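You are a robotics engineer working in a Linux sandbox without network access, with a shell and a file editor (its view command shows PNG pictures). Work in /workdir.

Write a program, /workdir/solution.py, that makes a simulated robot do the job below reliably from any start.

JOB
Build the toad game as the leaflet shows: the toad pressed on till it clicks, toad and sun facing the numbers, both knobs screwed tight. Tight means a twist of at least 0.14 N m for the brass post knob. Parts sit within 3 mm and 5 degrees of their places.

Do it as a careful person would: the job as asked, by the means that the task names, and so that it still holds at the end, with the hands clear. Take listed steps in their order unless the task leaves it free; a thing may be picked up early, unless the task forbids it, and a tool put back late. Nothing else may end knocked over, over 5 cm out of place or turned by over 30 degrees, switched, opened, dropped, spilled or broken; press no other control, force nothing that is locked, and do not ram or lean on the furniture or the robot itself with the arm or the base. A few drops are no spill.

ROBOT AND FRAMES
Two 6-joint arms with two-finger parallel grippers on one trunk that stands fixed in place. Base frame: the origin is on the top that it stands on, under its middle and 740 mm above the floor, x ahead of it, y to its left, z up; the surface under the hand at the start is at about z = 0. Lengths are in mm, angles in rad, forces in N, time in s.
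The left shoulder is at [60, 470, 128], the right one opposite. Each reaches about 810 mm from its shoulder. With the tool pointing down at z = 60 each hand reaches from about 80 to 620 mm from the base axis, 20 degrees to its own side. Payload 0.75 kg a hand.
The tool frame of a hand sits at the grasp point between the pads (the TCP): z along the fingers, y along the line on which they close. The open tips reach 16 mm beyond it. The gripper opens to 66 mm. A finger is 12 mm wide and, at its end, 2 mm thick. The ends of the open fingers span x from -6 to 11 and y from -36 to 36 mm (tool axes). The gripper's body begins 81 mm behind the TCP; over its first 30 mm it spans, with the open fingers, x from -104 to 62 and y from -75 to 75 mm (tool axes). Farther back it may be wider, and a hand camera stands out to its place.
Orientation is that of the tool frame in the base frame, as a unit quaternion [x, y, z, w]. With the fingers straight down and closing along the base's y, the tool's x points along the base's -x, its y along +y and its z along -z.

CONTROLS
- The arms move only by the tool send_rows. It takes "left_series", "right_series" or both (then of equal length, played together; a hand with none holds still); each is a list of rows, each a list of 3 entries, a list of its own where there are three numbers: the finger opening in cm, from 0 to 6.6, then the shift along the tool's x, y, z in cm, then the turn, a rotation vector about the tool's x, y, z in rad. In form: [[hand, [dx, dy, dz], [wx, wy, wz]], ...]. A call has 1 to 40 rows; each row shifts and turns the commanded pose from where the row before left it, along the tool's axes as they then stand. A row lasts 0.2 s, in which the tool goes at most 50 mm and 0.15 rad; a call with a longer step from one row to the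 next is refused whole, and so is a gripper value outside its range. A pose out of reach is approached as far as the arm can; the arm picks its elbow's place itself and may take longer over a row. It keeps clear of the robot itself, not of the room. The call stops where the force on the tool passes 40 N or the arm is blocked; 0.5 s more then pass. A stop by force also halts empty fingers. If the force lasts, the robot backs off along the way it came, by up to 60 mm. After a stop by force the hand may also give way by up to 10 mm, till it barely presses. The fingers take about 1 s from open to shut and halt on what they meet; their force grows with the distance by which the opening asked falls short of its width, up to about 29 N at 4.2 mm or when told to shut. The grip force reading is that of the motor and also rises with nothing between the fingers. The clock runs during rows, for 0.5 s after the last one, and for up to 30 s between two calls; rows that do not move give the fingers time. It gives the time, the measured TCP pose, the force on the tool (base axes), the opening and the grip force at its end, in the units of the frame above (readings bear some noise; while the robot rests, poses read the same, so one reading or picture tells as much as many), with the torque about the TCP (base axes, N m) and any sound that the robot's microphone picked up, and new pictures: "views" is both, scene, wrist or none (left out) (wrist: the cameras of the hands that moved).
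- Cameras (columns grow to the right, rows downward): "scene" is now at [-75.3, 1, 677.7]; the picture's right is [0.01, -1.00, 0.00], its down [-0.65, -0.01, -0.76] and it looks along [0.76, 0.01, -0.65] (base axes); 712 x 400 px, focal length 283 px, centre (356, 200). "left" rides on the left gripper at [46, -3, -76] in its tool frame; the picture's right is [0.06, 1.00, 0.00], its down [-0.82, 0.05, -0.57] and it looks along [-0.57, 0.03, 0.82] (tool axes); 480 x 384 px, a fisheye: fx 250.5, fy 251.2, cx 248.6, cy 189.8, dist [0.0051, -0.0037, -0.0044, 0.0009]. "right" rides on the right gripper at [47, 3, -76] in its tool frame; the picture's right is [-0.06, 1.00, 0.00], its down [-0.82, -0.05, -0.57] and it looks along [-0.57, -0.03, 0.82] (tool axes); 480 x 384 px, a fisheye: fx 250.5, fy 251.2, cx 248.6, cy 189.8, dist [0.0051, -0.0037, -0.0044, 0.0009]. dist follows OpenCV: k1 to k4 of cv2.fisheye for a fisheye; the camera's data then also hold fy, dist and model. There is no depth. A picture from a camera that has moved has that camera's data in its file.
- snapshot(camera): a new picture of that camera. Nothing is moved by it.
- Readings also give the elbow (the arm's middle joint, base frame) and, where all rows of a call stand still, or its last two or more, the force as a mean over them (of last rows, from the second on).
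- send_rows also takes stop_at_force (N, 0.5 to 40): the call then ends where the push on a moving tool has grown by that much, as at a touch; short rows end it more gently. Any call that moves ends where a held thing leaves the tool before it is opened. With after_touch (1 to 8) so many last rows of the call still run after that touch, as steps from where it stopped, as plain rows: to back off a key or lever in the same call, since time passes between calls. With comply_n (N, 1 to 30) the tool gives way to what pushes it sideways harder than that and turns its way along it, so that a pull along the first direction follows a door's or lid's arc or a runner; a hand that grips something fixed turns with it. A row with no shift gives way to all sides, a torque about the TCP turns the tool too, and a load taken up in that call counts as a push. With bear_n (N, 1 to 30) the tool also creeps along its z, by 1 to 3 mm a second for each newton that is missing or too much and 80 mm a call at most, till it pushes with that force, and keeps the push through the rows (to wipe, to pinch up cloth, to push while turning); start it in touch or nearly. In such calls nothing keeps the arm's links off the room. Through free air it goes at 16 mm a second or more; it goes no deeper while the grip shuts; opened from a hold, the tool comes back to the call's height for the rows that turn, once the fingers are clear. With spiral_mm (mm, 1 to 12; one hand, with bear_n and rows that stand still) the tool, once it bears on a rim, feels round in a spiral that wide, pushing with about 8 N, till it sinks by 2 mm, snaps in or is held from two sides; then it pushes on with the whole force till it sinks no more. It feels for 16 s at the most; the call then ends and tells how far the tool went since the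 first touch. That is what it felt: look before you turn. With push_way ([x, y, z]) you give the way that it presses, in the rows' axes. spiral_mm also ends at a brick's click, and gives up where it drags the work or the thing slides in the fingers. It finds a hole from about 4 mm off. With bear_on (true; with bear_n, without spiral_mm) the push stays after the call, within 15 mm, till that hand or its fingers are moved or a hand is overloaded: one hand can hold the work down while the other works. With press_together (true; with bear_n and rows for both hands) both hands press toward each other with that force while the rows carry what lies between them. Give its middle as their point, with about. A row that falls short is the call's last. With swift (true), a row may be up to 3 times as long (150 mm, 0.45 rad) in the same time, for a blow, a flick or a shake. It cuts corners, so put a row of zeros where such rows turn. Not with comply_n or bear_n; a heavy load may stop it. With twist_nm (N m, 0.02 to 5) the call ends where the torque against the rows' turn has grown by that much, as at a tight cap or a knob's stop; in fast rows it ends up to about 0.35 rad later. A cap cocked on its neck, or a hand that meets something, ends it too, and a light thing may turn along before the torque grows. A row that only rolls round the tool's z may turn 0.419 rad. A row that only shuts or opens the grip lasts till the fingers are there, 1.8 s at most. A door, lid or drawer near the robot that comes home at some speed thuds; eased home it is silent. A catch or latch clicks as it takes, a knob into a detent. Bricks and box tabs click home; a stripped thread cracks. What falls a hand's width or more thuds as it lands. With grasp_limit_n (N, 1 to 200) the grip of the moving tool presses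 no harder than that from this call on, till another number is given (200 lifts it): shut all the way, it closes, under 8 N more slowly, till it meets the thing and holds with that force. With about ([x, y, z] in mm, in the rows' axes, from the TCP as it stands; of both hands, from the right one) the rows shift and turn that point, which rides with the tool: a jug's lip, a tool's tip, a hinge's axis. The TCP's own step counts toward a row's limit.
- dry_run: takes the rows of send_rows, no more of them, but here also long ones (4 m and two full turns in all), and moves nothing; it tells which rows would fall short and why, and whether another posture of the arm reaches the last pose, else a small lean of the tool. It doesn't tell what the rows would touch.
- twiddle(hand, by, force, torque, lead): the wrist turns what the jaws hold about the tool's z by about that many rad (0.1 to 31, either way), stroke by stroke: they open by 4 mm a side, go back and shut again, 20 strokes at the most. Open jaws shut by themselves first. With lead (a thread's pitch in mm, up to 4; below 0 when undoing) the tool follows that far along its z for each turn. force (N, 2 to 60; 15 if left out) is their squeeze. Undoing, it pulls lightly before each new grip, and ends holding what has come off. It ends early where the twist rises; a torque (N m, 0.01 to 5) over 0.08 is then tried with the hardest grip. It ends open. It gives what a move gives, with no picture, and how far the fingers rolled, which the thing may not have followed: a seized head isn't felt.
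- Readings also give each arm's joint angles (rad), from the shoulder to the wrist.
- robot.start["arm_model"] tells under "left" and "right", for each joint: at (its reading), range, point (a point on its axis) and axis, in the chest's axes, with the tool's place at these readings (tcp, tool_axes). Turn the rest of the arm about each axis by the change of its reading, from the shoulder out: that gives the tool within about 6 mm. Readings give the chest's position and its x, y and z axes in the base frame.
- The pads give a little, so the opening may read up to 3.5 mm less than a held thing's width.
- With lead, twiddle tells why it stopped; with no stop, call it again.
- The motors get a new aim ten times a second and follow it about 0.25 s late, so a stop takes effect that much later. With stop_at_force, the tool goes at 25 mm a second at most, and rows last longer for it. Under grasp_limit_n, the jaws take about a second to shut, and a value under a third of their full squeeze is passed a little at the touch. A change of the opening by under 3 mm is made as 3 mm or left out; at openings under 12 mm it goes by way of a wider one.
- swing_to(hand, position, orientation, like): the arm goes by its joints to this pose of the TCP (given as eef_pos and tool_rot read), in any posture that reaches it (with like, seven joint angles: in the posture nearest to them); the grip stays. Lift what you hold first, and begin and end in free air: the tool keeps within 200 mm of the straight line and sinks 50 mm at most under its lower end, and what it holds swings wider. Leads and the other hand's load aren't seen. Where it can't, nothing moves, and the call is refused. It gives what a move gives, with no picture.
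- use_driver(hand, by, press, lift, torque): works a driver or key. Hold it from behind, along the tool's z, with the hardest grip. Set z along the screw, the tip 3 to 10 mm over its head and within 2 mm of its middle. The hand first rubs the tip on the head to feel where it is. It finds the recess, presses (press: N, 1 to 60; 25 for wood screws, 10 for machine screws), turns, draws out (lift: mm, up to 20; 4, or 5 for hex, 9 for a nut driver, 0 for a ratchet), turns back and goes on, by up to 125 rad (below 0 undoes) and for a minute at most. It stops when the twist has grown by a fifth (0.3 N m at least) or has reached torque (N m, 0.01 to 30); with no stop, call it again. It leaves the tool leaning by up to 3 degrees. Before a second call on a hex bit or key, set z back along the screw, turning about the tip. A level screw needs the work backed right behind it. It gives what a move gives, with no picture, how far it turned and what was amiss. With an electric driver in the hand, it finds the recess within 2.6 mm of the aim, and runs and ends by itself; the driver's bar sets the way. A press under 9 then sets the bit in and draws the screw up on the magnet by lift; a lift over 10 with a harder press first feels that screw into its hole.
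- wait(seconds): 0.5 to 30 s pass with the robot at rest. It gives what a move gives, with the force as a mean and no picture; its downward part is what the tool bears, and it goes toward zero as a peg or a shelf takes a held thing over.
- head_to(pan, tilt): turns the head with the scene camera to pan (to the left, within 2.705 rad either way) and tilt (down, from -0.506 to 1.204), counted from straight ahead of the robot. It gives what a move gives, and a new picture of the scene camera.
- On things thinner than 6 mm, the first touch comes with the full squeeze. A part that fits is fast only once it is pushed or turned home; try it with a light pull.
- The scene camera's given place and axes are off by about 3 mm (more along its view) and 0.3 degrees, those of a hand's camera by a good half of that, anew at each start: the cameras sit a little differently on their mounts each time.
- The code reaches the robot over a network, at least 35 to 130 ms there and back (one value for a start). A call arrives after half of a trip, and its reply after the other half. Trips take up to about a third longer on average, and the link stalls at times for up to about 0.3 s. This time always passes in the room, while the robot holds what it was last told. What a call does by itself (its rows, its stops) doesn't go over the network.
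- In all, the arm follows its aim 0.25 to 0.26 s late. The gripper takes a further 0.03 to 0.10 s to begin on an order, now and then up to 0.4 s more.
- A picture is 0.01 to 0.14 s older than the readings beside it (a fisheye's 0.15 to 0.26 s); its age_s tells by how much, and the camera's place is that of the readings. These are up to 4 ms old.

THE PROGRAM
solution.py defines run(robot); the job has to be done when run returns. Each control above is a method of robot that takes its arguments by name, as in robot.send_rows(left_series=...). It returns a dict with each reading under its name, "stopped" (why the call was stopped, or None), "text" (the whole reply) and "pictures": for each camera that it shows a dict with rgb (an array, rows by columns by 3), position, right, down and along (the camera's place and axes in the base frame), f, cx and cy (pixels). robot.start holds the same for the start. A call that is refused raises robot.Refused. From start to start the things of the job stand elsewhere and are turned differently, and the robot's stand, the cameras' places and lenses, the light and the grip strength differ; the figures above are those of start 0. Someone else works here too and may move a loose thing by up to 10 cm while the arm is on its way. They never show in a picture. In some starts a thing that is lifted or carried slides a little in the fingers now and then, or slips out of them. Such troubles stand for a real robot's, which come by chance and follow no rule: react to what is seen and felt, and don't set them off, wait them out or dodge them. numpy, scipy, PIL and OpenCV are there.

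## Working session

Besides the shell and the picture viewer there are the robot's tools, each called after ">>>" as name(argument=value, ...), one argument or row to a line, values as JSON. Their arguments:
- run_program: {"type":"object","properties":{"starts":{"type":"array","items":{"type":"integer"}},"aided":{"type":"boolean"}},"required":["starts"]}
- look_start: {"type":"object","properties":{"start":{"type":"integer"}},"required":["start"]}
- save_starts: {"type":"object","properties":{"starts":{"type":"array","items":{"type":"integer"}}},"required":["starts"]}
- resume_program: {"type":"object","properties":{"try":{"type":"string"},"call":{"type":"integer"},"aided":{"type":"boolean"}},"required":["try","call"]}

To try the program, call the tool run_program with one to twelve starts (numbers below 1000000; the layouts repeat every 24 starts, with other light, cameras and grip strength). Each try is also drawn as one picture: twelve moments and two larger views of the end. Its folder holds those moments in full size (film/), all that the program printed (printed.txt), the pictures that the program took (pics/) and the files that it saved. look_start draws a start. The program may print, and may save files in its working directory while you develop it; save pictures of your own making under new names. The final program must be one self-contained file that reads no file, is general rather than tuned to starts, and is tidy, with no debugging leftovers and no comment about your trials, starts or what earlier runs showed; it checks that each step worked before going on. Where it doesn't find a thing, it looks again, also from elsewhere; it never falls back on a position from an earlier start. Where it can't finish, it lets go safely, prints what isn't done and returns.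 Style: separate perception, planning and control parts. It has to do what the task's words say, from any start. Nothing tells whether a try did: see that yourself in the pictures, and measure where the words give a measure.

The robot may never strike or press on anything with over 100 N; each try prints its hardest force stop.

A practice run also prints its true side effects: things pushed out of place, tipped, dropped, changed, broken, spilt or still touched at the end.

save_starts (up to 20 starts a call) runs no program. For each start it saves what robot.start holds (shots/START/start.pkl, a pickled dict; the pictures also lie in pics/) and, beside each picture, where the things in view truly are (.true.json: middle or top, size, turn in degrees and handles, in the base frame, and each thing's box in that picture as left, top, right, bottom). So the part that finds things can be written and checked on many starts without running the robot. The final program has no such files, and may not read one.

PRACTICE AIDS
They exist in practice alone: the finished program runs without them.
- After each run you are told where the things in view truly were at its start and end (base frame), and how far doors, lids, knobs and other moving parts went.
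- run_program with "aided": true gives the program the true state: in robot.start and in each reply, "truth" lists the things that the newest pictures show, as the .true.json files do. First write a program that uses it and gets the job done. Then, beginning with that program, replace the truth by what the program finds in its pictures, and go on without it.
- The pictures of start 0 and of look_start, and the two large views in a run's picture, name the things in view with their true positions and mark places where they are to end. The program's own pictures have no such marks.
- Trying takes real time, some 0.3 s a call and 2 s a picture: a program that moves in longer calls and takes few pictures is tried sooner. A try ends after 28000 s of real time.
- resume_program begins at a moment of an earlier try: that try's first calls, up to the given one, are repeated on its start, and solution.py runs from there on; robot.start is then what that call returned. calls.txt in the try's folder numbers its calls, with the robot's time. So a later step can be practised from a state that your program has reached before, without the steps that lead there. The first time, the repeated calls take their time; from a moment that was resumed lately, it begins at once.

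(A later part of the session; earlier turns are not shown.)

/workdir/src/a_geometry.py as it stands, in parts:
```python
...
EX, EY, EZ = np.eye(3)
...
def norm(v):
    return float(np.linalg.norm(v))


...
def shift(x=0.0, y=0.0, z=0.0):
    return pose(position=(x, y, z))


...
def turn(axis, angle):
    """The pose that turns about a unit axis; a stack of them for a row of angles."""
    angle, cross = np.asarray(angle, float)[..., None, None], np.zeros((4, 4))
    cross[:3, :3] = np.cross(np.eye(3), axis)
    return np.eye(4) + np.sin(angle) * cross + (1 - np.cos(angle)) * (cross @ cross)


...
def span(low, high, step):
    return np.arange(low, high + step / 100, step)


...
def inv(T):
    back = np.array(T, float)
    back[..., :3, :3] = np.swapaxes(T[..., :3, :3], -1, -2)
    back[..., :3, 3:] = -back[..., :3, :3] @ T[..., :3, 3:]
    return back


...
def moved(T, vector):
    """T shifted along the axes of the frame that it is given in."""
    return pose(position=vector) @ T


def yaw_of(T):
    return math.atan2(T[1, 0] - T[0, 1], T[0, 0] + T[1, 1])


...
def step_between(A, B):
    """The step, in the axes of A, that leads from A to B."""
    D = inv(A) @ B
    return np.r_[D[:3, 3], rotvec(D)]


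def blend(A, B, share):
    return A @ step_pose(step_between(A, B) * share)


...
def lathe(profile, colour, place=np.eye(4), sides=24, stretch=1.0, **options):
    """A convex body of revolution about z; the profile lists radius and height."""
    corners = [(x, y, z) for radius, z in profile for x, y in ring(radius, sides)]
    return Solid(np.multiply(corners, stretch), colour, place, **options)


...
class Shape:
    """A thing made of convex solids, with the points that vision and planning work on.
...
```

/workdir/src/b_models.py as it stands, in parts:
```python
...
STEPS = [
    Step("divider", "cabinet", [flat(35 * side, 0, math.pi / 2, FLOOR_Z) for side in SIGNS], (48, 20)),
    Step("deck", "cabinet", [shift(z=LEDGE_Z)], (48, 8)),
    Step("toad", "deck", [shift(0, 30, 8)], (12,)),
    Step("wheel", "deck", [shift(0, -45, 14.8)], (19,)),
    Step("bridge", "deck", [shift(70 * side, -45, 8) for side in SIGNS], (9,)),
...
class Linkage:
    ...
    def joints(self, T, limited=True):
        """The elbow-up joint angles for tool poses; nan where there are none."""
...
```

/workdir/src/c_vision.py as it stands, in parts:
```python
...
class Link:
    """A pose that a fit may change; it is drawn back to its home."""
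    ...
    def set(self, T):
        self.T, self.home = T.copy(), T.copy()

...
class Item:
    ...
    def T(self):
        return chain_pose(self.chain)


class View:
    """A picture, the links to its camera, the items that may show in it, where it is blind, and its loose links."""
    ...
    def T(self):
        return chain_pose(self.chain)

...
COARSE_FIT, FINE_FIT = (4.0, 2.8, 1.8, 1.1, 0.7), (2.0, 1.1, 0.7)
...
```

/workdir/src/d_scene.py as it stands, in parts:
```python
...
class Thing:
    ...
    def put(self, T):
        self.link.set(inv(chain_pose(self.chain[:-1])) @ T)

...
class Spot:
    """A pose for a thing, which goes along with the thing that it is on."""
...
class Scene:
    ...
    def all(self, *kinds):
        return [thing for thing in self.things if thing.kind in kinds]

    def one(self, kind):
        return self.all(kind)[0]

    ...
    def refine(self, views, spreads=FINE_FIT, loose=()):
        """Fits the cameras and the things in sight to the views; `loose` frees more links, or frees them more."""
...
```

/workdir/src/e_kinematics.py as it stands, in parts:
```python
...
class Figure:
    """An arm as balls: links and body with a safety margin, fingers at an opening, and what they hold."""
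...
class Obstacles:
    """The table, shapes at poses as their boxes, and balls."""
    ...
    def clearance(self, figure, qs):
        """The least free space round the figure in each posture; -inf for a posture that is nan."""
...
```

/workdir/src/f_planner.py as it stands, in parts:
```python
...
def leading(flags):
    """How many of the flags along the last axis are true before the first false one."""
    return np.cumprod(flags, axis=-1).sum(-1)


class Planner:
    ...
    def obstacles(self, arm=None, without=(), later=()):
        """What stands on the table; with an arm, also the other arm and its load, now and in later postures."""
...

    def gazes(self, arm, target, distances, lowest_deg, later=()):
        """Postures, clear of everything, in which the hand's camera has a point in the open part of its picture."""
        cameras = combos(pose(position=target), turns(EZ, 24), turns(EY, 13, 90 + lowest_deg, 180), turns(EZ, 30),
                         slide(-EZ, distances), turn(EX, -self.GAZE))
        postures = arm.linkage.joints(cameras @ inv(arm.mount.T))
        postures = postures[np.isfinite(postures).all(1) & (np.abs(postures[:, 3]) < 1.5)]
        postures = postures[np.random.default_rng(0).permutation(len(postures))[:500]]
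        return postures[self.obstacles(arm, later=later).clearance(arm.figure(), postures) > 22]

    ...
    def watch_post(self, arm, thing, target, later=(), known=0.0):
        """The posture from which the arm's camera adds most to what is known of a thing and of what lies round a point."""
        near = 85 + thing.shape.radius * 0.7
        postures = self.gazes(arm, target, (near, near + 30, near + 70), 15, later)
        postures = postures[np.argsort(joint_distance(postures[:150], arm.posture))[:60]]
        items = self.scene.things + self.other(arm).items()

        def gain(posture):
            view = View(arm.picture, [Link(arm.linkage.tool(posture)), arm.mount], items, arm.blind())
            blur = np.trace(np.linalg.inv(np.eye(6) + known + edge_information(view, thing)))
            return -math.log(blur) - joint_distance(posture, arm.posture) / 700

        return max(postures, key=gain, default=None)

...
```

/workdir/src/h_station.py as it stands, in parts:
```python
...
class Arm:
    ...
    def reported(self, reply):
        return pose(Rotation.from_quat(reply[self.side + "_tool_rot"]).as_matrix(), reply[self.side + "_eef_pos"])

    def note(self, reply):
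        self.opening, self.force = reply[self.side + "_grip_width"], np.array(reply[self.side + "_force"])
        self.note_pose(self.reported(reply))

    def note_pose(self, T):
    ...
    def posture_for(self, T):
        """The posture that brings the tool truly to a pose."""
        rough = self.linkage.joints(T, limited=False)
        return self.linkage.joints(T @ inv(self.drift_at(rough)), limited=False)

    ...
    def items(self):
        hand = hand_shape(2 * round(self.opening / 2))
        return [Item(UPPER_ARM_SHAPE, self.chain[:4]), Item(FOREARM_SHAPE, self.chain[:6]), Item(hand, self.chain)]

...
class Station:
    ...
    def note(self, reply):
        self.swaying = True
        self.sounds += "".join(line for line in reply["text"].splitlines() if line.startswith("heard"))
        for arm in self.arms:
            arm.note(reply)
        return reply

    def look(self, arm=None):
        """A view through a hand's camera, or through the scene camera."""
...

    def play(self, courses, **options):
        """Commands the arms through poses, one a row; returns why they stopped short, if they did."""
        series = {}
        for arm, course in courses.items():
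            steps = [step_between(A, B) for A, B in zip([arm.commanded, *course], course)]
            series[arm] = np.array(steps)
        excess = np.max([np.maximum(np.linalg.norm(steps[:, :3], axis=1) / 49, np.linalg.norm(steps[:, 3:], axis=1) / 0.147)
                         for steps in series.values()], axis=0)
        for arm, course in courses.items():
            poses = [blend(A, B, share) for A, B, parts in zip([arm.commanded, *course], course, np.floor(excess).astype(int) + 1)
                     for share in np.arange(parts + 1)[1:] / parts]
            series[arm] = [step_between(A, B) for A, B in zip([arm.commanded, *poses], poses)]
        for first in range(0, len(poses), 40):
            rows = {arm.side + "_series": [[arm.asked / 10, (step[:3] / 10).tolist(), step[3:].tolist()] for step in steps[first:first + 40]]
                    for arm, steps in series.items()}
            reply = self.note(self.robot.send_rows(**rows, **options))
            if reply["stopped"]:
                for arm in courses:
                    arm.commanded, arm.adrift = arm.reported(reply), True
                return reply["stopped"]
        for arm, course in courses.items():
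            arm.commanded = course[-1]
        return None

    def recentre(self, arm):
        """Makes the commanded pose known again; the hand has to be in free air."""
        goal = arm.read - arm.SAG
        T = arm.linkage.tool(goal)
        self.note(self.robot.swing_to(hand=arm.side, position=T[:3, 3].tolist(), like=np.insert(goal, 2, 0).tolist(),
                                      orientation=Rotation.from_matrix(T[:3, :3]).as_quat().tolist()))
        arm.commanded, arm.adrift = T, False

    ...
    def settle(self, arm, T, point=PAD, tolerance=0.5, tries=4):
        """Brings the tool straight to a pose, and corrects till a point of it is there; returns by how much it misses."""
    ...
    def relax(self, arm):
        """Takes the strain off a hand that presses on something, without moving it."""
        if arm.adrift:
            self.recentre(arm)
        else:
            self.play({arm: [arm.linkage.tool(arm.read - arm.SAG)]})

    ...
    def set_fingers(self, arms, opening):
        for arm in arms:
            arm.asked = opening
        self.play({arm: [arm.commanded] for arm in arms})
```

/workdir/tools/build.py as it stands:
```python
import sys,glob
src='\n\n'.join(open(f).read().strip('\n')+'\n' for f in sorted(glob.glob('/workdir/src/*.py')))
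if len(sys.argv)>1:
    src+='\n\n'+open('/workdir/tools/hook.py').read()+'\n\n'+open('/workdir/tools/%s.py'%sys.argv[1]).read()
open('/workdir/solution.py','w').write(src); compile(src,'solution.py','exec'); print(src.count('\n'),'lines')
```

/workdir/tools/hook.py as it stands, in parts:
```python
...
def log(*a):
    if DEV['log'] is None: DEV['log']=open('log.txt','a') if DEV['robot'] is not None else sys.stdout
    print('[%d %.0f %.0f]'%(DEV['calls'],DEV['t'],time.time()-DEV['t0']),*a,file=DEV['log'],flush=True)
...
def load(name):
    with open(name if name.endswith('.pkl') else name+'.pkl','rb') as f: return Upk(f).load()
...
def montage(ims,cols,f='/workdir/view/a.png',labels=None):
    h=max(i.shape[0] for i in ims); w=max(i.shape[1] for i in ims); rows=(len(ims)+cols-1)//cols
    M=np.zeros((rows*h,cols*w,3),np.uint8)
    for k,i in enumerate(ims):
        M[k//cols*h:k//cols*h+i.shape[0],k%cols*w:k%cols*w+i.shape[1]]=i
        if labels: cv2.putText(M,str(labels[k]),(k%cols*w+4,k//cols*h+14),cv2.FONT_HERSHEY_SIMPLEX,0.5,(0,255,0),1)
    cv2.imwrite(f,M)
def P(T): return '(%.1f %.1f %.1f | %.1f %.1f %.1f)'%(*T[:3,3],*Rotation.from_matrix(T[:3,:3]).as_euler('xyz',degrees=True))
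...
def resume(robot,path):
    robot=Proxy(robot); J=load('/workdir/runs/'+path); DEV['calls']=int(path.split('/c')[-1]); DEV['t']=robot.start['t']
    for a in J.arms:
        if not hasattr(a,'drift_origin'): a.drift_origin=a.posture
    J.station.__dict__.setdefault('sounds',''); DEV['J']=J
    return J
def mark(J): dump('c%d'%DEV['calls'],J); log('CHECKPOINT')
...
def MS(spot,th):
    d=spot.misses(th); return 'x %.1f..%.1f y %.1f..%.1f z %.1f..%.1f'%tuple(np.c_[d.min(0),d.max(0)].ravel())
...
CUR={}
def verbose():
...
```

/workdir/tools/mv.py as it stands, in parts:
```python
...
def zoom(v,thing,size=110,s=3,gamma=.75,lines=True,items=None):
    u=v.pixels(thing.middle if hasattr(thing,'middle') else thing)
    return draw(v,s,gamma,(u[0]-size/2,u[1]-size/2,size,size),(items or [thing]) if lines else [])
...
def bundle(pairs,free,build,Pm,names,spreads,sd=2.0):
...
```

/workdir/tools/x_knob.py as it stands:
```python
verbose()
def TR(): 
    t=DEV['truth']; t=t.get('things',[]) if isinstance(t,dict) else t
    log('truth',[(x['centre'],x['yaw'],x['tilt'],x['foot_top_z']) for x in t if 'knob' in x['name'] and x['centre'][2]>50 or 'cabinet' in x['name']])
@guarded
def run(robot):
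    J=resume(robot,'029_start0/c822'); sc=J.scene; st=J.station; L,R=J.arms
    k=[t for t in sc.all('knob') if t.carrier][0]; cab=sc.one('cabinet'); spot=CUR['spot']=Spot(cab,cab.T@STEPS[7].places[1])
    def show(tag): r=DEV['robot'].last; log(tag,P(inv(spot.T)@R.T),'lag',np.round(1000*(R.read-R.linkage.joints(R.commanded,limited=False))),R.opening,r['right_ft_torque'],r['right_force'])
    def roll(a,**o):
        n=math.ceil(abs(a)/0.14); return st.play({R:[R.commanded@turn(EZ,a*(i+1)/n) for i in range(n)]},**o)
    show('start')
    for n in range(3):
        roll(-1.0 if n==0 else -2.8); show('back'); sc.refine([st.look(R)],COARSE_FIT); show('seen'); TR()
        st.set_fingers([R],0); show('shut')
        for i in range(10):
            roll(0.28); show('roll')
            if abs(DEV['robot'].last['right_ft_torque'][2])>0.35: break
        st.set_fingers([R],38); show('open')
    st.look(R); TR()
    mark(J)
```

```bash
cd /workdir; cat runs/030_start0/log.txt
```

```text
[822 1227 39] start (-0.2 -0.0 21.6 | -179.8 -0.1 134.9) lag [ 4. 32. 16. -0. -0.  6.] 39.8 [-0.08, 0.09, -0.04] [0.5, 1.9, -2.7]
[823 1229 40] back (-0.1 -0.9 24.7 | -179.7 -0.2 -168.0) lag [ 3. 29.  8. -3.  4.  8.] 39.8 [-0.12, 0.02, 0.01] [1.1, 1.6, -1.3]
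[825 1230 42] ); show('back'); sc.refine([st.look(R)],COARSE_FIT); show('seen'); TR()
                                                                                    ~~~~^^^^^^^^
  File "solution.py", line 2321, in show
    def show(tag): r=DEV['robot'].last; log(tag,P(inv(spot.T)@R.T),'lag',np.round(1000*(R.read-R.linkage.joints(R.commanded,limited=False))),R.opening,r['right_ft_torque'],r['right_force'])
                                                                                                                                                       ~^^^^^^^^^^^^^^^^^^^
KeyError: 'right_ft_torque'

[825 1230 42] CHECKPOINT
```

```bash
cd /workdir; sed -i "s/r\['right_ft_torque'\],r\['right_force'\])/r.get('right_ft_torque'),r.get('right_force'))/" tools/x_knob.py; python3 tools/build.py x_knob
```

```text
2333 lines
```

>>> resume_program(
  try="029_start0",
  call=822,
  aided=true,
)

```text
start 0: the program ran to its end; ended at 1279 s after 47 calls; force stops 0; side effects: none; picture: runs/031_start0/film.png
truly, at the start (base frame, mm): toad game cabinet middle [525.0, 2.0, 59.0], turned 90.0 degrees; cream sun board middle [357.0, 319.0, 58.0], turned 83.0 degrees; red side board middle [402.0, 314.0, 32.0], turned 83.0 degrees; red side board middle [448.0, 309.0, 32.0], turned 83.0 degrees; pale divider middle [494.0, 303.0, 28.0], turned 83.0 degrees; pale divider middle [539.0, 298.0, 28.0], turned 83.0 degrees; green deck middle [433.0, -282.0, 40.0], turned 89.0 degrees; yellow paddle wheel middle [578.0, -283.0, 16.0], turned 89.0 degrees; chrome bridge middle [585.0, 232.0, 23.0], turned 83.0 degrees; chrome bridge middle [627.0, 351.0, 22.0], turned -53.0 degrees; brass toad middle [582.0, -202.0, 34.0], turned 89.0 degrees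; brass post knob middle [498.0, -455.0, 9.0], turned 142.0 degrees; brass post knob middle [621.0, -445.0, 9.0], turned -131.0 degrees; toad game leaflet middle [171.0, 116.0, 133.0], turned 94.0 degrees; grey parts tray middle [483.0, -283.0, 12.0], turned 89.0 degrees; grey parts tray middle [478.0, 305.0, 10.0], turned 83.0 degrees
truly, at the end (base frame, mm): toad game cabinet middle [433.0, 13.0, 59.0], turned 91.0 degrees; cream sun board middle [334.0, 11.0, 119.0], turned 91.0 degrees; red side board middle [435.0, -109.0, 93.0], turned 1.0 degrees; red side board middle [432.0, 135.0, 93.0], turned -179.0 degrees; pale divider middle [431.0, 48.0, 33.0], turned -179.0 degrees; pale divider middle [432.0, -22.0, 33.0], turned 1.0 degrees; green deck middle [433.0, 14.0, 75.0], turned 91.0 degrees; yellow paddle wheel middle [479.0, 14.0, 84.0], turned 91.0 degrees; chrome bridge middle [479.0, -56.0, 84.0], turned 91.0 degrees; chrome bridge middle [477.0, 84.0, 84.0], turned -89.0 degrees; brass toad middle [407.0, 14.0, 95.0], turned 91.0 degrees; brass post knob middle [498.0, -455.0, 9.0], turned 142.0 degrees; brass post knob middle [334.0, -113.0, 119.0], turned 18.0 degrees; grey parts tray middle [477.0, 305.0, 10.0], turned 83.0 degrees; grey parts tray middle [491.0, -279.0, 12.0], turned 90.0 degrees; toad game leaflet middle [171.0, 116.0, 133.0], turned 94.0 degrees
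```

```bash
cd /workdir; cat runs/031_start0/log.txt
```

```text
[822 1227 0] start (-0.2 -0.0 21.6 | -179.8 -0.1 134.9) lag [ 4. 32. 16. -0. -0.  6.] 39.8 [-0.08, 0.09, -0.04] [0.5, 1.9, -2.7]
[823 1229 2] back (-0.1 -1.2 25.1 | -179.7 -0.1 -167.7) lag [ 2. 30.  7. -1.  6.  2.] 39.8 [-0.17, 0.06, 0.01] [1.4, 2.1, -0.6]
[825 1230 4] seen (-0.2 -2.3 25.0 | -179.5 -0.1 -167.5) lag [ 1. 32.  2. -3.  7. -0.] 39.8 None None
[825 1230 4] truth [([432.0, 13.0, 59.0], 91.0, 0, [0.0, 117.0]), ([333.0, -113.0, 120.0], 150.0, 0, [111.0, 129.0])]
[826 1232 6] fingers 0 [25.8]
[826 1232 6] shut (1.2 1.4 25.4 | -179.6 0.0 -167.1) lag [ 7. 28.  7.  1.  7. -2.] 25.8 [-0.16, 0.1, 0.0] [2.1, 3.2, -0.2]
[827 1232 9] roll (1.2 1.0 25.4 | -179.6 0.2 177.4) lag [  7.  28.   8.   1.   4. -11.] 25.8 [-0.17, 0.11, 0.04] [0.8, 2.1, -1.4]
[828 1234 11] roll (1.1 0.5 25.2 | -179.6 0.3 161.4) lag [  6.  28.   8.  -0.   4. -13.] 25.8 [-0.17, 0.07, 0.05] [1.8, 4.4, -1.8]
[829 1234 14] roll (1.0 0.0 25.2 | -179.6 0.3 145.0) lag [ 5. 28.  8. -1.  3. -8.] 25.8 [-0.14, 0.03, 0.05] [0.9, 2.8, -2.2]
[830 1236 17] roll (0.9 -0.4 25.1 | -179.7 0.5 129.1) lag [  4.  27.   9.  -0.   1. -12.] 25.8 [-0.05, -0.08, 0.08] [0.4, 1.8, 0.1]
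[831 1236 19] roll (0.6 -0.7 25.0 | -179.9 0.4 112.9) lag [  3.  28.   8.   1.   3. -10.] 25.8 [-0.06, -0.09, 0.09] [2.9, 4.2, 0.7]
[832 1237 22] roll (0.1 -0.9 24.8 | -179.9 0.3 96.9) lag [  2.  28.   8.   0.   5. -10.] 25.8 [0.0, -0.1, 0.07] [-0.1, -0.7, 0.0]
[833 1238 24] roll (-0.4 -1.0 24.8 | -179.8 0.3 80.8) lag [  2.  28.   8.  -0.   6. -10.] 25.8 [0.04, -0.15, 0.06] [0.4, 0.3, -0.3]
[834 1239 27] roll (-0.8 -0.9 24.4 | -179.7 0.3 64.6) lag [ 2. 29.  7. -2.  9. -7.] 25.8 [0.01, -0.06, 0.05] [-1.8, -0.5, -0.9]
[835 1240 29] roll (-1.2 -0.9 24.3 | -179.8 0.2 48.8) lag [  1.  28.   9.   1.   8. -14.] 25.8 [0.02, -0.07, 0.05] [-1.6, -1.2, 0.0]
[836 1241 32] roll (-1.5 -0.4 24.2 | -179.8 0.3 32.5) lag [ 2. 28.  9. -1. 11. -8.] 25.8 [0.21, -0.07, 0.07] [-1.2, -2.5, 0.4]
[837 1242 33] open (-1.1 -0.7 24.8 | -179.9 0.2 32.1) lag [ 1. 28.  7.  1. 11. -3.] 37.8 [-0.07, 0.05, 0.0] [-0.8, -0.7, -2.5]
[838 1247 37] back (0.0 -1.1 26.6 | -179.5 0.2 -167.9) lag [ 1. 27.  5.  1.  6.  7.] 37.8 [-0.11, 0.16, -0.04] [2.6, 3.5, -0.1]
[840 1248 39] seen (-0.3 -2.6 26.7 | -179.3 0.2 -167.7) lag [-0. 28.  3. -2.  6.  2.] 37.8 None None
[840 1248 39] truth [([432.0, 13.0, 59.0], 91.0, 0, [0.0, 117.0]), ([333.0, -113.0, 120.0], -19.0, 0, [110.0, 129.0])]
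[841 1249 41] fingers 0 [25.2]
[841 1249 41] shut (-0.3 0.8 26.9 | -179.8 0.2 -167.4) lag [ 4. 26.  5.  3. 12.  0.] 25.2 [0.02, -0.08, -0.01] [-1.6, -0.8, -0.6]
[842 1250 44] roll (-0.6 0.8 26.8 | -179.6 0.0 177.0) lag [ 5. 25.  7. -1. 12. -5.] 24.6 [0.02, 0.01, 0.06] [-3.1, -3.2, -0.6]
[843 1251 47] roll (-0.5 0.9 26.9 | -179.6 0.1 161.0) lag [ 5. 25.  7. -1. 12. -7.] 24.4 [-0.1, 0.16, 0.04] [-1.9, -0.8, -0.6]
[844 1252 49] roll (-0.3 0.9 26.8 | -179.6 0.2 144.9) lag [ 5. 25.  8. -1. 11. -5.] 24.4 [-0.12, 0.14, 0.04] [-1.2, -0.9, 0.2]
[845 1253 52] roll (-0.2 0.9 26.7 | -179.6 0.2 128.9) lag [ 5. 25.  7. -0. 13. -6.] 24.4 [-0.1, 0.2, 0.07] [0.2, 1.2, 0.7]
[846 1254 55] roll (-0.0 0.5 26.7 | -179.8 0.3 113.1) lag [  4.  25.   7.   1.  10. -10.] 24.4 [-0.08, 0.02, 0.03] [-1.2, -0.8, 0.3]
[847 1255 57] roll (-0.1 0.3 26.5 | -179.9 0.3 96.9) lag [ 4. 25.  7.  2. 10. -9.] 24.4 [-0.14, 0.01, 0.0] [-0.9, 0.5, 0.6]
[848 1256 60] roll (-0.1 0.3 26.4 | -179.8 0.4 81.1) lag [  5.  25.   7.  -0.  10. -11.] 24.4 [-0.18, 0.12, 0.04] [-0.5, -0.3, 0.0]
[849 1257 62] roll (-0.3 0.1 26.2 | -180.0 0.3 65.0) lag [  4.  25.   8.   0.   9. -12.] 24.4 [-0.17, 0.02, 0.05] [0.4, 0.6, -0.5]
[850 1258 65] roll (-0.3 0.1 26.2 | -180.0 0.3 48.9) lag [  5.  25.   7.  -0.  10. -10.] 24.4 [-0.16, -0.01, 0.06] [-2.1, -1.0, 0.0]
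[851 1259 68] roll (-0.4 0.1 25.8 | 179.9 0.2 32.8) lag [  4.  25.   8.  -0.   8. -11.] 24.4 [-0.1, 0.0, 0.09] [-3.1, -1.6, -0.2]
[852 1260 70] open (-0.1 -1.2 26.2 | 179.6 0.1 32.3) lag [ 2. 24.  8.  1.  3. -3.] 38.2 [-0.15, 0.14, 0.03] [2.0, 2.5, -0.3]
[853 1265 74] back (-0.1 -1.8 28.0 | -179.0 0.5 -167.5) lag [ 1. 22.  8. -1.  0.  1.] 38.2 [-0.03, -0.02, 0.0] [1.2, 2.5, -0.4]
[855 1266 76] seen (-0.2 -2.9 28.1 | -179.0 0.4 -167.5) lag [-0. 27.  1. -3.  4. -0.] 38.2 None None
[855 1266 76] truth [([432.0, 13.0, 59.0], 91.0, 0, [0.0, 117.0]), ([333.0, -113.0, 119.0], -172.0, 0, [110.0, 128.0])]
[856 1267 78] fingers 0 [25.2]
[856 1267 78] shut (1.3 1.4 28.3 | -179.3 0.6 -167.0) lag [ 7. 23.  6.  3.  5. -2.] 25.2 [-0.09, 0.03, -0.02] [-1.3, 0.7, 0.2]
[857 1268 80] roll (1.4 1.0 28.3 | -179.3 0.8 177.3) lag [ 7. 22.  7.  1.  3. -9.] 25.2 [-0.1, 0.06, 0.01] [1.1, 2.2, -0.5]
[858 1269 83] roll (1.3 0.4 28.2 | -179.4 0.9 161.1) lag [ 7. 22.  7. -1.  2. -5.] 25.2 [-0.12, 0.05, 0.02] [1.7, 3.2, -0.1]
[859 1270 86] roll (1.0 -0.1 28.3 | -179.6 0.9 145.1) lag [ 5. 23.  5.  0.  4. -8.] 25.2 [0.11, -0.12, 0.0] [-0.1, -1.6, -1.4]
[860 1271 88] roll (0.5 -0.5 28.1 | -179.6 0.9 128.6) lag [ 5. 23.  5. -3.  6. -0.] 25.2 [0.07, -0.07, 0.05] [0.2, 0.4, -0.8]
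[861 1272 90] roll (0.1 -0.8 28.1 | 180.0 0.8 112.9) lag [ 2. 23.  6.  1.  5. -9.] 25.0 [-0.01, -0.14, 0.02] [-1.0, -0.1, 0.3]
[862 1273 93] roll (-0.3 -1.0 27.9 | -179.9 0.8 96.8) lag [ 3. 23.  6. -3.  7. -7.] 25.0 [-0.05, -0.07, 0.05] [0.5, 0.6, 0.2]
[863 1274 96] roll (-0.8 -1.1 27.8 | 179.9 0.7 81.0) lag [  2.  23.   7.  -2.   8. -12.] 25.0 [-0.16, 0.07, 0.06] [1.9, 1.9, 0.3]
[864 1275 99] roll (-1.1 -0.9 27.4 | 179.8 0.6 64.7) lag [ 2. 22.  9. -2.  6. -7.] 25.0 [0.01, -0.03, 0.07] [-0.4, -1.8, 1.3]
[865 1276 101] roll (-1.6 -0.8 27.3 | 179.9 0.3 48.9) lag [  1.  23.   7.   0.  11. -14.] 25.0 [-0.01, -0.07, 0.07] [-0.3, -0.8, -0.6]
[866 1277 104] roll (-2.2 -0.4 27.1 | 179.9 0.3 32.7) lag [  1.  21.   9.  -0.  11. -11.] 25.0 [0.06, -0.21, 0.09] [-3.7, -4.0, 0.0]
[867 1278 105] open (-0.8 -1.6 27.1 | 179.5 0.2 32.3) lag [ 2. 23.  6. -1.  6. -3.] 38.0 [-0.15, 0.09, 0.0] [2.1, 2.9, -0.7]
[869 1279 107] truth [([433.0, 13.0, 59.0], 91.0, 0, [0.0, 117.0]), ([334.0, -113.0, 119.0], 18.0, 0, [109.0, 128.0])]
[869 1279 107] CHECKPOINT
```

```bash
cd /workdir; cat > tools/t25.py <<'EOF'
exec(open('/workdir/tools/mv.py').read())
views,k,cab,J=load('/workdir/runs/029_start0/side')
extra=[load('/workdir/runs/%s'%n) for n in ('027_start0/v795','031_start0/v825')]
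def build(Q):
    dome = [(Q['dr'] * math.cos(a), Q['dz'] + Q['dh'] * math.sin(a)) for a in np.linspace(0, 1.35, 5)]
    solids = [lathe([(Q['r'], Q['z0']), (Q['r'], Q['z1'])], "brass"), lathe(dome, "brass"), lathe([(Q['fr'], 0), (Q['fr'], Q['z0'])], "brass")]
    return Shape(solids, 1.0)
Pm=dict(r=12.9,z0=2.5,z1=12.1,dr=12.6,dz=12.1,dh=6.6,fr=9.4)
k.link.set(STEPS[7].places[1]@shift(z=5))
free={k.link:((.5,.5,2),(.01,.01,.01))}; pairs=[]
for v in extra:
    c2=[i for i in v.items if getattr(i,'kind','')=='cabinet'][0]
    L=Link(cab.T@inv(c2.T)@v.T); w=View(v.picture,[L],[i for i in views[0].items if isinstance(i,Thing)],v.blind,{L:(3,1)}); views.append(w)
for v in views:
    L=Link(v.T); v.chain=[L]; free[L]=(3,1); pairs+=[(v,k,1),(v,cab,0)]+[(v,t,0) for t in J.scene.all('sun board','side board','toad','deck')]
bundle(pairs,free,build,Pm,list(Pm),(2,1.5,1,1,.7,.7,.7))
print(P(k.link.T))
ims=[zoom(v,k,110,4,lines=True,items=[k,cab]) for v in views]
montage(ims,3)
EOF
python3 tools/t25.py
```

```text
support 0.81 r=12.94(0.05) z0=2.65(0.24) z1=12.16(0.23) dr=12.68(0.05) dz=12.02(0.23) dh=6.53(0.21) fr=9.41(0.38)
(-124.7 101.1 111.4 | 0.0 0.0 -0.0)
```

View /workdir/view/a.png

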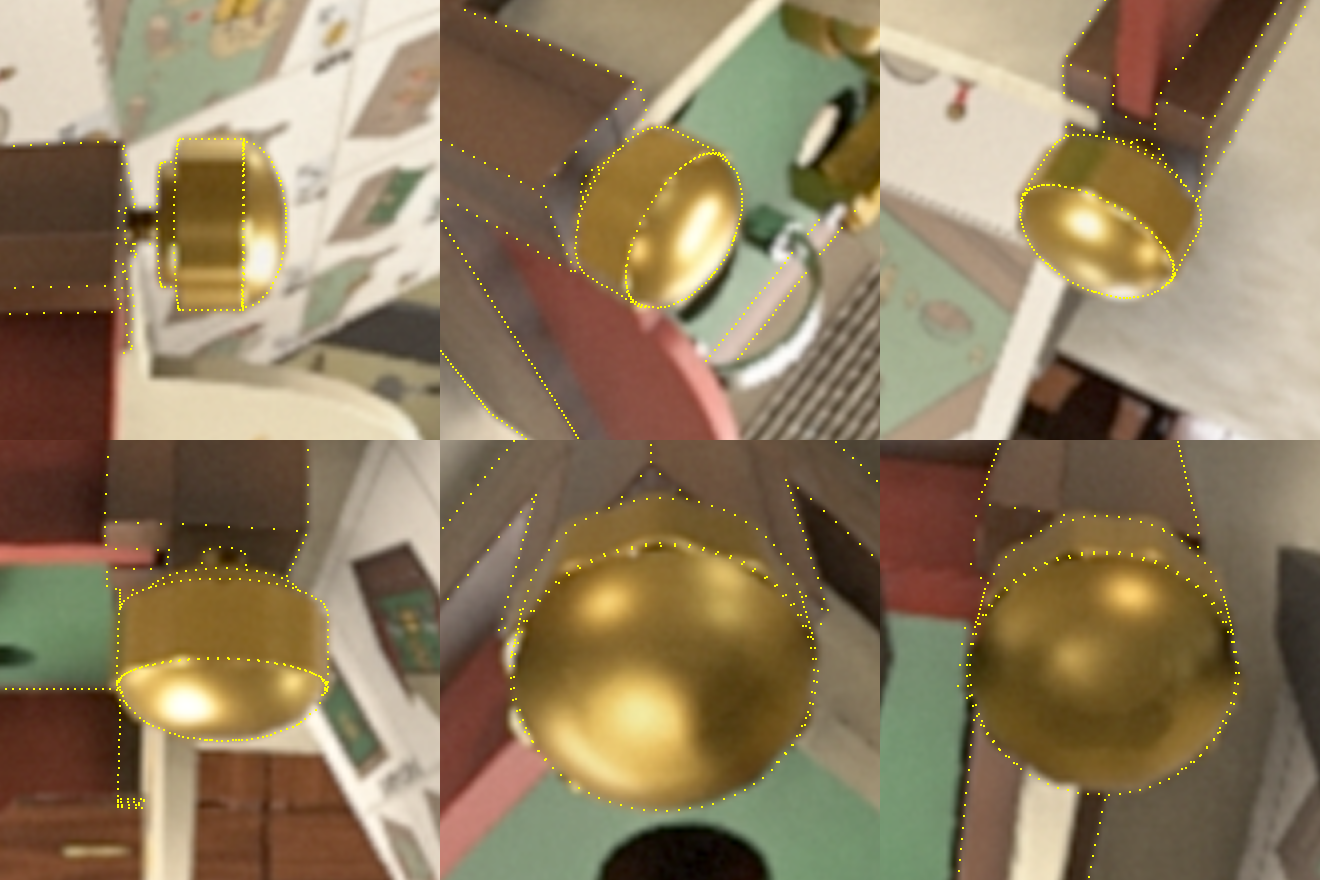

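```bash
cd /workdir; python3 - <<'EOF'
import re
p='src/h_station.py'; s=open(p).read()
old=s[s.index("    def play(self, courses"):s.index("    def recentre(self, arm)")]
new='''    def play(self, courses, **options):
        """Commands the arms through poses, one a row if they are near enough; returns why they stopped short, if they did."""
        def steps(arm, poses):
            return np.round([step_between(A, B) for A, B in zip([arm.commanded, *poses], poses)], 9)

        def rows_needed(step):
            return int(max(norm(step[:3]) / 49, norm(step[3:]) / (0.147 if step[:5].any() else 0.415))) + 1

        counts = np.max([[rows_needed(step) for step in steps(arm, course)] for arm, course in courses.items()], axis=0)
        series = {arm: steps(arm, [blend(A, B, (k + 1) / count) for A, B, count in zip([arm.commanded, *course], course, counts)
                                   for k in range(count)]) for arm, course in courses.items()}
        for first in range(0, counts.sum(), 40):
            rows = {arm.side + "_series": [[arm.asked / 10, (step[:3] / 10).tolist(), step[3:].tolist()] for step in rows[first:first + 40]]
                    for arm, rows in series.items()}
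            reply = self.note(self.robot.send_rows(**rows, **options))
            if reply["stopped"]:
                for arm in courses:
                    arm.commanded, arm.adrift = arm.reported(reply), True
                return reply["stopped"]
        for arm, course in courses.items():
            arm.commanded = course[-1]
        return None

    def roll(self, arm, angle, pace, **options):
        """Turns a hand about its own axis, at a pace in rad a row; returns why it stopped short, if it did."""
        angles = np.linspace(0, angle, math.ceil(abs(angle) / pace) + 1)[1:]
        return self.play({arm: arm.commanded @ turn(EZ, angles)}, **options)

'''
s=s.replace(old,new)
s=s.replace('''        self.opening, self.force = reply[self.side + "_grip_width"], np.array(reply[self.side + "_force"])
        self.note_pose(self.reported(reply))''','''        self.opening, self.force = reply[self.side + "_grip_width"], np.array(reply[self.side + "_force"])
        self.twist = -self.reported(reply)[:3, 2] @ reply[self.side + "_ft_torque"]
        self.note_pose(self.reported(reply))''')
open(p,'w').write(s)
p='src/f_planner.py'; s=open(p).read()
s=s.replace('''        postures = self.gazes(arm, target, (near, near + 30, near + 70), 15, later)
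''','''        choices = (self.gazes(arm, target, near + np.add(extra, (0, 30, 70)), 15, later) for extra in (0, 90, 180))
        postures = next((choice for choice in choices if len(choice) > 3), np.zeros((0, 6)))
''')
s=s.replace('''    def gazes(self''','''    def roll_room(self, arm, thing, opening):
        """How far a hand that is round a thing can turn back, and on, about its own axis."""
        angles = span(0, 5.6, 0.1)[:, None] * [-1, 1]
        postures = np.tile(arm.posture_for(moved(arm.T, 12 * EZ)), (angles.size, 1))
        postures[:, 5] += arm.linkage.signs[5] * angles.T.ravel()
        free = self.obstacles(arm, [thing]).clearance(Figure(arm.linkage, opening), postures) > 6
        return 0.1 * np.maximum(leading((free & (np.abs(postures[:, 5]) < 2.7)).reshape(2, -1)[:, 1:]), 1)

    def gazes(self''')
open(p,'w').write(s)
EOF
cat > tools/x_knob.py <<'EOF'
verbose()
def TR(): 
    t=DEV['truth']; t=t.get('things',[]) if isinstance(t,dict) else t
    log('truth',[(x['centre'],x['yaw'],x['tilt'],x['foot_top_z']) for x in t if 'knob' in x['name'] and x['centre'][2]>50 or 'cabinet' in x['name']])
@guarded
def run(robot):
    J=resume(robot,'031_start0/c869'); sc=J.scene; st=J.station; L,R=J.arms
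    k=[t for t in sc.all('knob') if t.carrier][0]; cab=sc.one('cabinet'); spot=CUR['spot']=Spot(cab,cab.T@STEPS[7].places[1])
    def show(tag): r=DEV['robot'].last; log(tag,P(inv(spot.T)@R.T),'lag',np.round(1000*(R.read-R.linkage.joints(R.commanded,limited=False))),R.opening,'%.2f'%getattr(R,'twist',0),r.get('right_force'))
    k.put(spot.T@shift(z=4)); k.looseness=((0.15,0.15,1.5),0.02)
    for n in range(8):
        back,on=J.planner.roll_room(R,k,38); log('room',back,on)
        st.roll(R,-back,0.41); sc.refine([st.look(R)],COARSE_FIT); show('seen'); log(MS(spot,k)); TR()
        tool=k.T@turn(EZ,yaw_of(inv(k.T)@R.T@turn(EY,math.pi)))@shift(z=20.5)@turn(EY,math.pi)
        st.settle(R,tool,tolerance=1.2,tries=2); show('settled')
        st.set_fingers([R],0); st.relax(R); show('shut')
        if n>=3: mark(J)
        stop=st.roll(R,J.planner.roll_room(R,k,38)[1],0.15,twist_nm=0.12); show('rolled')
        if stop:
            st.note(st.robot.wait(seconds=0.5)); show('wait'); st.recentre(R); show('recentred'); st.look(R); TR(); mark(J)
            for i in range(25):
                st.roll(R,0.03 if i<15 else 0.06,0.03); show('step')
                if i%5==4: st.look(R); TR()
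            break
        st.set_fingers([R],38); show('open')
    st.set_fingers([R],38); sc.refine([st.look(R)],COARSE_FIT); log(MS(spot,k)); TR()
EOF
python3 tools/build.py x_knob
```

```text
2352 lines
```

>>> resume_program(
  try="031_start0",
  call=869,
  aided=true,
)

```text
start 0: the program ran to its end; ended at 1332 s after 64 calls; force stops 0; side effects: none; picture: runs/032_start0/film.png
truly, at the start (base frame, mm): toad game cabinet middle [525.0, 2.0, 59.0], turned 90.0 degrees; cream sun board middle [357.0, 319.0, 58.0], turned 83.0 degrees; red side board middle [402.0, 314.0, 32.0], turned 83.0 degrees; red side board middle [448.0, 309.0, 32.0], turned 83.0 degrees; pale divider middle [494.0, 303.0, 28.0], turned 83.0 degrees; pale divider middle [539.0, 298.0, 28.0], turned 83.0 degrees; green deck middle [433.0, -282.0, 40.0], turned 89.0 degrees; yellow paddle wheel middle [578.0, -283.0, 16.0], turned 89.0 degrees; chrome bridge middle [585.0, 232.0, 23.0], turned 83.0 degrees; chrome bridge middle [627.0, 351.0, 22.0], turned -53.0 degrees; brass toad middle [582.0, -202.0, 34.0], turned 89.0 degrees; brass post knob middle [498.0, -455.0, 9.0], turned 142.0 degrees; brass post knob middle [621.0, -445.0, 9.0], turned -131.0 degrees; toad game leaflet middle [171.0, 116.0, 133.0], turned 94.0 degrees; grey parts tray middle [483.0, -283.0, 12.0], turned 89.0 degrees; grey parts tray middle [478.0, 305.0, 10.0], turned 83.0 degrees
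truly, at the end (base frame, mm): toad game cabinet middle [432.0, 13.0, 59.0], turned 91.0 degrees; cream sun board middle [334.0, 11.0, 119.0], turned 91.0 degrees; red side board middle [434.0, -109.0, 93.0], turned 1.0 degrees; red side board middle [431.0, 135.0, 93.0], turned -179.0 degrees; pale divider middle [431.0, 47.0, 33.0], turned -179.0 degrees; pale divider middle [432.0, -22.0, 33.0], turned 1.0 degrees; green deck middle [433.0, 14.0, 75.0], turned 91.0 degrees; yellow paddle wheel middle [479.0, 14.0, 84.0], turned 91.0 degrees; chrome bridge middle [479.0, -56.0, 84.0], turned 91.0 degrees; chrome bridge middle [477.0, 84.0, 84.0], turned -89.0 degrees; brass toad middle [407.0, 13.0, 95.0], turned 91.0 degrees; brass post knob middle [498.0, -455.0, 9.0], turned 142.0 degrees; brass post knob middle [333.0, -113.0, 119.0], turned -4.0 degrees; grey parts tray middle [477.0, 305.0, 10.0], turned 83.0 degrees; grey parts tray middle [491.0, -279.0, 12.0], turned 90.0 degrees; toad game leaflet middle [171.0, 116.0, 133.0], turned 94.0 degrees
```

```bash
cd /workdir; cat runs/032_start0/log.txt | cut -c1-220
```

```text
[869 1279 84] room 0.1 0.7000000000000001
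[872 1281 87] seen (0.1 -2.5 28.5 | 179.2 0.1 37.3) lag [ 2. 22.  6. -2.  3.  8.] 38.0 -0.03 None
[872 1281 87] x 0.1..0.1 y -0.0..-0.0 z 4.3..4.3
[872 1281 87] truth [([433.0, 13.0, 59.0], 91.0, 0, [0.0, 117.0]), ([334.0, -113.0, 119.0], 18.0, 0, [109.0, 128.0])]
[873 1282 88] settled (-0.2 0.0 25.9 | -180.0 -0.2 37.7) lag [-4.  4. -1. -3. -1.  0.] 38.0 0.03 [0.3, -0.8, 1.3]
[874 1283 90] fingers 0 [24.2]
[875 1284 93] shut (0.2 0.5 25.2 | -179.9 -0.4 37.9) lag [-0. 19.  8.  0.  1. -3.] 24.2 -0.04 [-0.2, 0.8, -2.8]
[876 1285 95] rolled (0.3 0.4 25.2 | -179.9 -0.4 32.3) lag [ 0. 19.  7. -1.  1. -5.] 24.2 0.04 [-1.3, -0.2, -7.3]
[877 1286 97] open (-0.3 0.5 25.0 | -179.8 -0.3 31.9) lag [-0. 19.  9. -1.  2.  2.] 38.2 -0.00 [1.2, 1.8, -0.9]
[877 1286 97] room 0.1 0.1
[880 1288 99] seen (0.8 0.7 25.9 | -179.9 -0.4 37.7) lag [ 1. 18.  8. -0.  1.  1.] 38.2 -0.00 None
[880 1288 99] x 0.1..0.1 y -0.1..-0.1 z 4.5..4.5
[880 1288 99] truth [([432.0, 13.0, 59.0], 91.0, 0, [0.0, 117.0]), ([333.0, -113.0, 119.0], 12.0, 0, [109.0, 128.0])]
[881 1289 100] settled (0.2 0.2 25.3 | -180.0 0.1 37.6) lag [-2. 19. -2. -1.  7.  2.] 38.2 -0.04 [4.1, 4.5, 1.7]
[882 1290 103] fingers 0 [24.4]
[883 1291 105] shut (0.5 0.1 25.3 | 179.9 0.2 37.7) lag [-0. 18. 10.  0. -2. -0.] 24.4 0.01 [0.7, 1.4, -2.8]
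[884 1292 108] rolled (0.6 0.0 25.3 | 179.9 0.1 32.8) lag [ -1.  18.   9.   2.  -1. -15.] 24.4 0.05 [0.4, 0.3, -3.6]
[885 1293 109] open (0.3 0.0 25.3 | 180.0 0.3 32.0) lag [-0. 19.  8. -1.  1. -1.] 38.2 0.03 [0.0, -2.7, -1.3]
[885 1293 110] room 0.1 0.1
[888 1295 112] seen (0.5 -0.1 25.2 | 179.8 0.4 37.5) lag [ 2. 18.  9. -2. -1.  7.] 38.2 0.01 None
[888 1295 112] x 0.1..0.1 y -0.1..-0.1 z 4.2..4.2
[888 1295 112] truth [([432.0, 13.0, 59.0], 91.0, 0, [0.0, 117.0]), ([333.0, -113.0, 119.0], 7.0, 0, [109.0, 128.0])]
[888 1295 112] settled (0.5 -0.1 25.2 | 179.8 0.4 37.5) lag [ 2. 18.  9. -2. -1.  7.] 38.2 0.01 None
[889 1296 114] fingers 0 [24.8]
[890 1297 116] shut (-0.2 -0.4 25.3 | 179.8 0.4 37.4) lag [ 0. 19.  8. -0.  1.  0.] 24.8 -0.02 [0.4, -0.6, 0.2]
[891 1297 118] rolled (0.1 -0.2 25.3 | 179.8 0.4 32.1) lag [ 1. 20.  7. -1.  2. -6.] 24.4 0.03 [1.3, 2.9, 0.1]
[892 1298 120] open (0.3 -0.3 25.3 | 179.7 0.3 31.9) lag [ 1. 19.  8. -1. -1. -3.] 38.4 0.03 [1.6, 2.5, -0.3]
[892 1298 120] room 0.1 0.1
[895 1300 123] seen (0.7 -0.3 25.3 | 179.7 0.4 37.1) lag [ 2. 19.  8. -2. -2.  8.] 38.4 -0.03 None
[895 1300 123] x 0.1..0.1 y -0.1..-0.1 z 4.2..4.2
[895 1300 123] truth [([432.0, 13.0, 59.0], 91.0, 0, [0.0, 117.0]), ([333.0, -113.0, 119.0], 4.0, 0, [109.0, 128.0])]
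[895 1300 123] settled (0.7 -0.3 25.3 | 179.7 0.4 37.1) lag [ 2. 19.  8. -2. -2.  8.] 38.4 -0.03 None
[896 1302 125] fingers 0 [25.0]
[897 1302 128] shut (0.3 -0.0 25.7 | 179.9 0.5 37.3) lag [ 0. 19.  8. -0.  1.  0.] 25.0 -0.02 [-1.8, -1.6, 0.1]
[897 1302 128] CHECKPOINT
[898 1303 130] rolled (0.8 0.2 25.7 | 179.7 0.3 31.9) lag [ 1. 18. 10.  2. -3. -7.] 24.6 0.03 [0.7, 2.6, 0.2]
[899 1304 132] open (0.2 0.4 25.6 | 180.0 0.6 31.7) lag [ 1. 19.  8. -1.  3. -1.] 37.6 -0.01 [-1.9, -3.4, -2.6]
[899 1304 132] room 0.1 0.5
[902 1306 135] seen (0.7 0.5 26.1 | 179.7 0.6 36.9) lag [ 2. 18.  8. -2.  1.  8.] 37.6 -0.02 None
[902 1306 135] x 0.1..0.1 y -0.1..-0.1 z 4.2..4.2
[902 1306 135] truth [([432.0, 13.0, 59.0], 91.0, 0, [0.0, 117.0]), ([333.0, -113.0, 119.0], 3.0, 0, [109.0, 128.0])]
[903 1308 136] settled (0.4 0.3 24.3 | 179.9 -0.4 37.0) lag [ 2.  3.  3.  1.  0. -2.] 37.6 -0.00 [1.0, 0.4, 2.6]
[904 1309 138] fingers 0 [25.4]
[905 1310 140] shut (-0.2 -0.2 23.6 | -179.9 -0.2 36.7) lag [ 0. 19.  7. -0.  1.  3.] 25.4 -0.00 [-0.1, 0.0, -1.8]
[905 1310 140] CHECKPOINT
[906 1310 142] rolled (0.5 0.1 23.7 | -180.0 -0.3 31.6) lag [ 1. 19.  7.  2. -0. -7.] 24.6 0.04 [3.0, 4.5, -0.1]
[907 1311 143] open (0.3 -0.1 23.7 | -179.9 -0.1 31.2) lag [ 1. 20.  5. -1.  2. -0.] 37.6 -0.00 [0.3, 0.2, -1.0]
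[907 1311 143] room 0.1 0.30000000000000004
[910 1313 146] seen (0.7 -0.2 24.2 | 179.9 -0.0 36.8) lag [ 3. 19.  6. -4. -1.  5.] 37.6 -0.05 None
[910 1313 146] x 0.1..0.1 y -0.1..-0.1 z 4.4..4.4
[910 1313 146] truth [([432.0, 13.0, 59.0], 91.0, 0, [0.0, 117.0]), ([333.0, -113.0, 119.0], 2.0, 0, [109.0, 128.0])]
[910 1313 146] settled (0.7 -0.2 24.2 | 179.9 -0.0 36.8) lag [ 3. 19.  6. -4. -1.  5.] 37.6 -0.05 None
[911 1314 148] fingers 0 [25.2]
[912 1315 150] shut (0.2 0.4 24.4 | -179.9 -0.2 36.9) lag [ 1. 19.  8. -2.  1.  1.] 25.2 -0.02 [2.0, 3.7, -0.1]
[912 1315 150] CHECKPOINT
[913 1316 152] rolled (0.8 0.6 24.4 | -179.9 -0.4 31.7) lag [  0.  19.   8.   2.  -1. -10.] 24.6 0.07 [2.2, 4.4, 0.6]
[914 1317 154] open (0.2 0.6 24.5 | -179.8 -0.4 31.3) lag [-0. 18.  8.  1.  1. -4.] 37.6 -0.02 [-0.7, -1.1, -1.6]
[914 1317 154] room 0.1 0.4
[917 1319 156] seen (0.4 0.4 24.7 | -179.8 -0.2 36.7) lag [ 1. 19.  7. -1.  3.  6.] 37.6 0.00 None
[917 1319 156] x 0.1..0.1 y -0.1..-0.1 z 4.4..4.4
[917 1319 156] truth [([432.0, 13.0, 59.0], 91.0, 0, [0.0, 117.0]), ([333.0, -113.0, 119.0], 2.0, 0, [109.0, 128.0])]
[917 1319 156] settled (0.4 0.4 24.7 | -179.8 -0.2 36.7) lag [ 1. 19.  7. -1.  3.  6.] 37.6 0.00 None
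[918 1320 159] fingers 0 [25.2]
[919 1321 161] shut (0.4 0.1 24.8 | -179.9 -0.5 36.7) lag [ 0. 19.  8.  0.  1.  0.] 25.2 0.01 [3.2, 2.9, 0.3]
[919 1321 161] CHECKPOINT
[920 1322 164] rolled (1.0 0.3 24.8 | -180.0 -0.5 31.3) lag [ 1. 19.  8. -0. -1. -5.] 24.6 0.06 [2.6, 3.8, 1.3]
[921 1323 165] open (0.5 0.2 25.0 | -179.9 -0.3 30.8) lag [ 2. 18.  8. -3.  1.  5.] 37.6 0.02 [1.4, 0.5, -1.3]
[921 1323 165] room 0.1 0.30000000000000004
[924 1325 168] seen (1.2 0.4 24.8 | -180.0 -0.3 36.4) lag [ 2. 19.  7. -3.  0.  8.] 37.6 0.02 None
[924 1325 168] x 0.1..0.1 y -0.1..-0.1 z 4.2..4.2
[924 1325 168] truth [([432.0, 13.0, 59.0], 91.0, 0, [0.0, 117.0]), ([333.0, -113.0, 119.0], 1.0, 0, [109.0, 128.0])]
[926 1326 170] settled (-0.3 0.2 24.5 | -179.9 0.1 36.6) lag [-2.  4.  0.  2.  4. -4.] 37.6 0.05 [-0.4, -0.3, 2.0]
[927 1327 172] fingers 0 [25.6]
[928 1328 173] shut (-0.6 -0.3 22.8 | -179.9 0.2 36.7) lag [ 0. 19.  8.  0.  1. -0.] 25.6 -0.04 [-1.2, -1.9, -6.6]
[928 1328 173] CHECKPOINT
[929 1329 175] rolled (-0.6 -0.3 22.8 | -179.9 0.3 31.2) lag [ 0. 19.  8. -1.  1. -4.] 25.6 0.07 [0.1, 2.5, -1.6]
[930 1330 177] open (-0.6 -0.3 22.9 | -179.9 0.3 31.1) lag [ 0. 19.  8. -1.  1. -1.] 37.6 0.02 [1.2, 0.8, -0.1]
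[933 1332 180] x 0.1..0.1 y -0.1..-0.1 z 4.2..4.2
[933 1332 180] truth [([432.0, 13.0, 59.0], 91.0, 0, [0.0, 117.0]), ([333.0, -113.0, 119.0], -4.0, 0, [109.0, 128.0])]
```

```bash
cd /workdir; cat > tools/t25.py <<'EOF'
exec(open('/workdir/tools/mv.py').read())
J=load('/workdir/runs/032_start0/c928'); sc=J.scene; pl=J.planner; L,R=J.arms; k=[t for t in sc.all('knob') if t.carrier][0]
q=np.tile(R.posture_for(moved(R.T,12*EZ)),(12,1)); q[:,5]=np.linspace(-2.7,2.7,12); f=Figure(R.linkage,38)
print(R.posture,P(L.T))
print(pl.obstacles(R,[k]).clearance(f,q)); print(pl.obstacles(None,[k]).clearance(f,q))
for t in sc.things: print(t.kind,Obstacles([(t.shape,t.T)]).clearance(f,q))
EOF
python3 tools/t25.py
```

```text
[ 0.92  0.34  1.44 -0.    1.36  1.84] (423.7 135.3 179.3 | 178.1 -5.6 1.1)
[-6.74 -3.15 -3.42 10.25 14.63 11.77  4.15 -4.36 -3.63 -3.95  4.93  0.56]
[-6.74 -3.15 -3.42 10.25 14.63 11.77  4.15 -4.36 -3.63 -3.95  4.93  0.56]
cabinet [16.65 17.42 16.73 17.14 17.97 17.04 16.49 17.11 16.97 16.79 17.7  17.5 ]
deck [40. 40. 40. 40. 40. 40. 40. 40. 40. 40. 40. 40.]
deck tray [40. 40. 40. 40. 40. 40. 40. 40. 40. 40. 40. 40.]
leaflet [40.   40.   40.   33.96 40.   40.   40.   40.   40.   40.   40.   40.  ]
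board tray [40. 40. 40. 40. 40. 40. 40. 40. 40. 40. 40. 40.]
sun board [-6.74 -3.15 -3.42 10.25 14.63 11.77  4.15 -4.36 -3.63 -3.95  4.93  0.56]
side board [29.87 26.68 24.79 24.4  24.45 25.98 30.36 28.8  26.02 24.66 24.48 24.38]
side board [40. 40. 40. 40. 40. 40. 40. 40. 40. 40. 40. 40.]
divider [40. 40. 40. 40. 40. 40. 40. 40. 40. 40. 40. 40.]
divider [40. 40. 40. 40. 40. 40. 40. 40. 40. 40. 40. 40.]
toad [40. 40. 40. 40. 40. 40. 40. 40. 40. 40. 40. 40.]
wheel [40. 40. 40. 40. 40. 40. 40. 40. 40. 40. 40. 40.]
knob [1.45 5.26 1.18 1.28 5.54 2.88 0.8  3.54 3.19 0.7  3.33 3.74]
knob [40. 40. 40. 40. 40. 40. 40. 40. 40. 40. 40. 40.]
bridge [40. 40. 40. 40. 40. 40. 40. 40. 40. 40. 40. 40.]
bridge [40. 40. 40. 40. 40. 40. 40. 40. 40. 40. 40. 40.]
```

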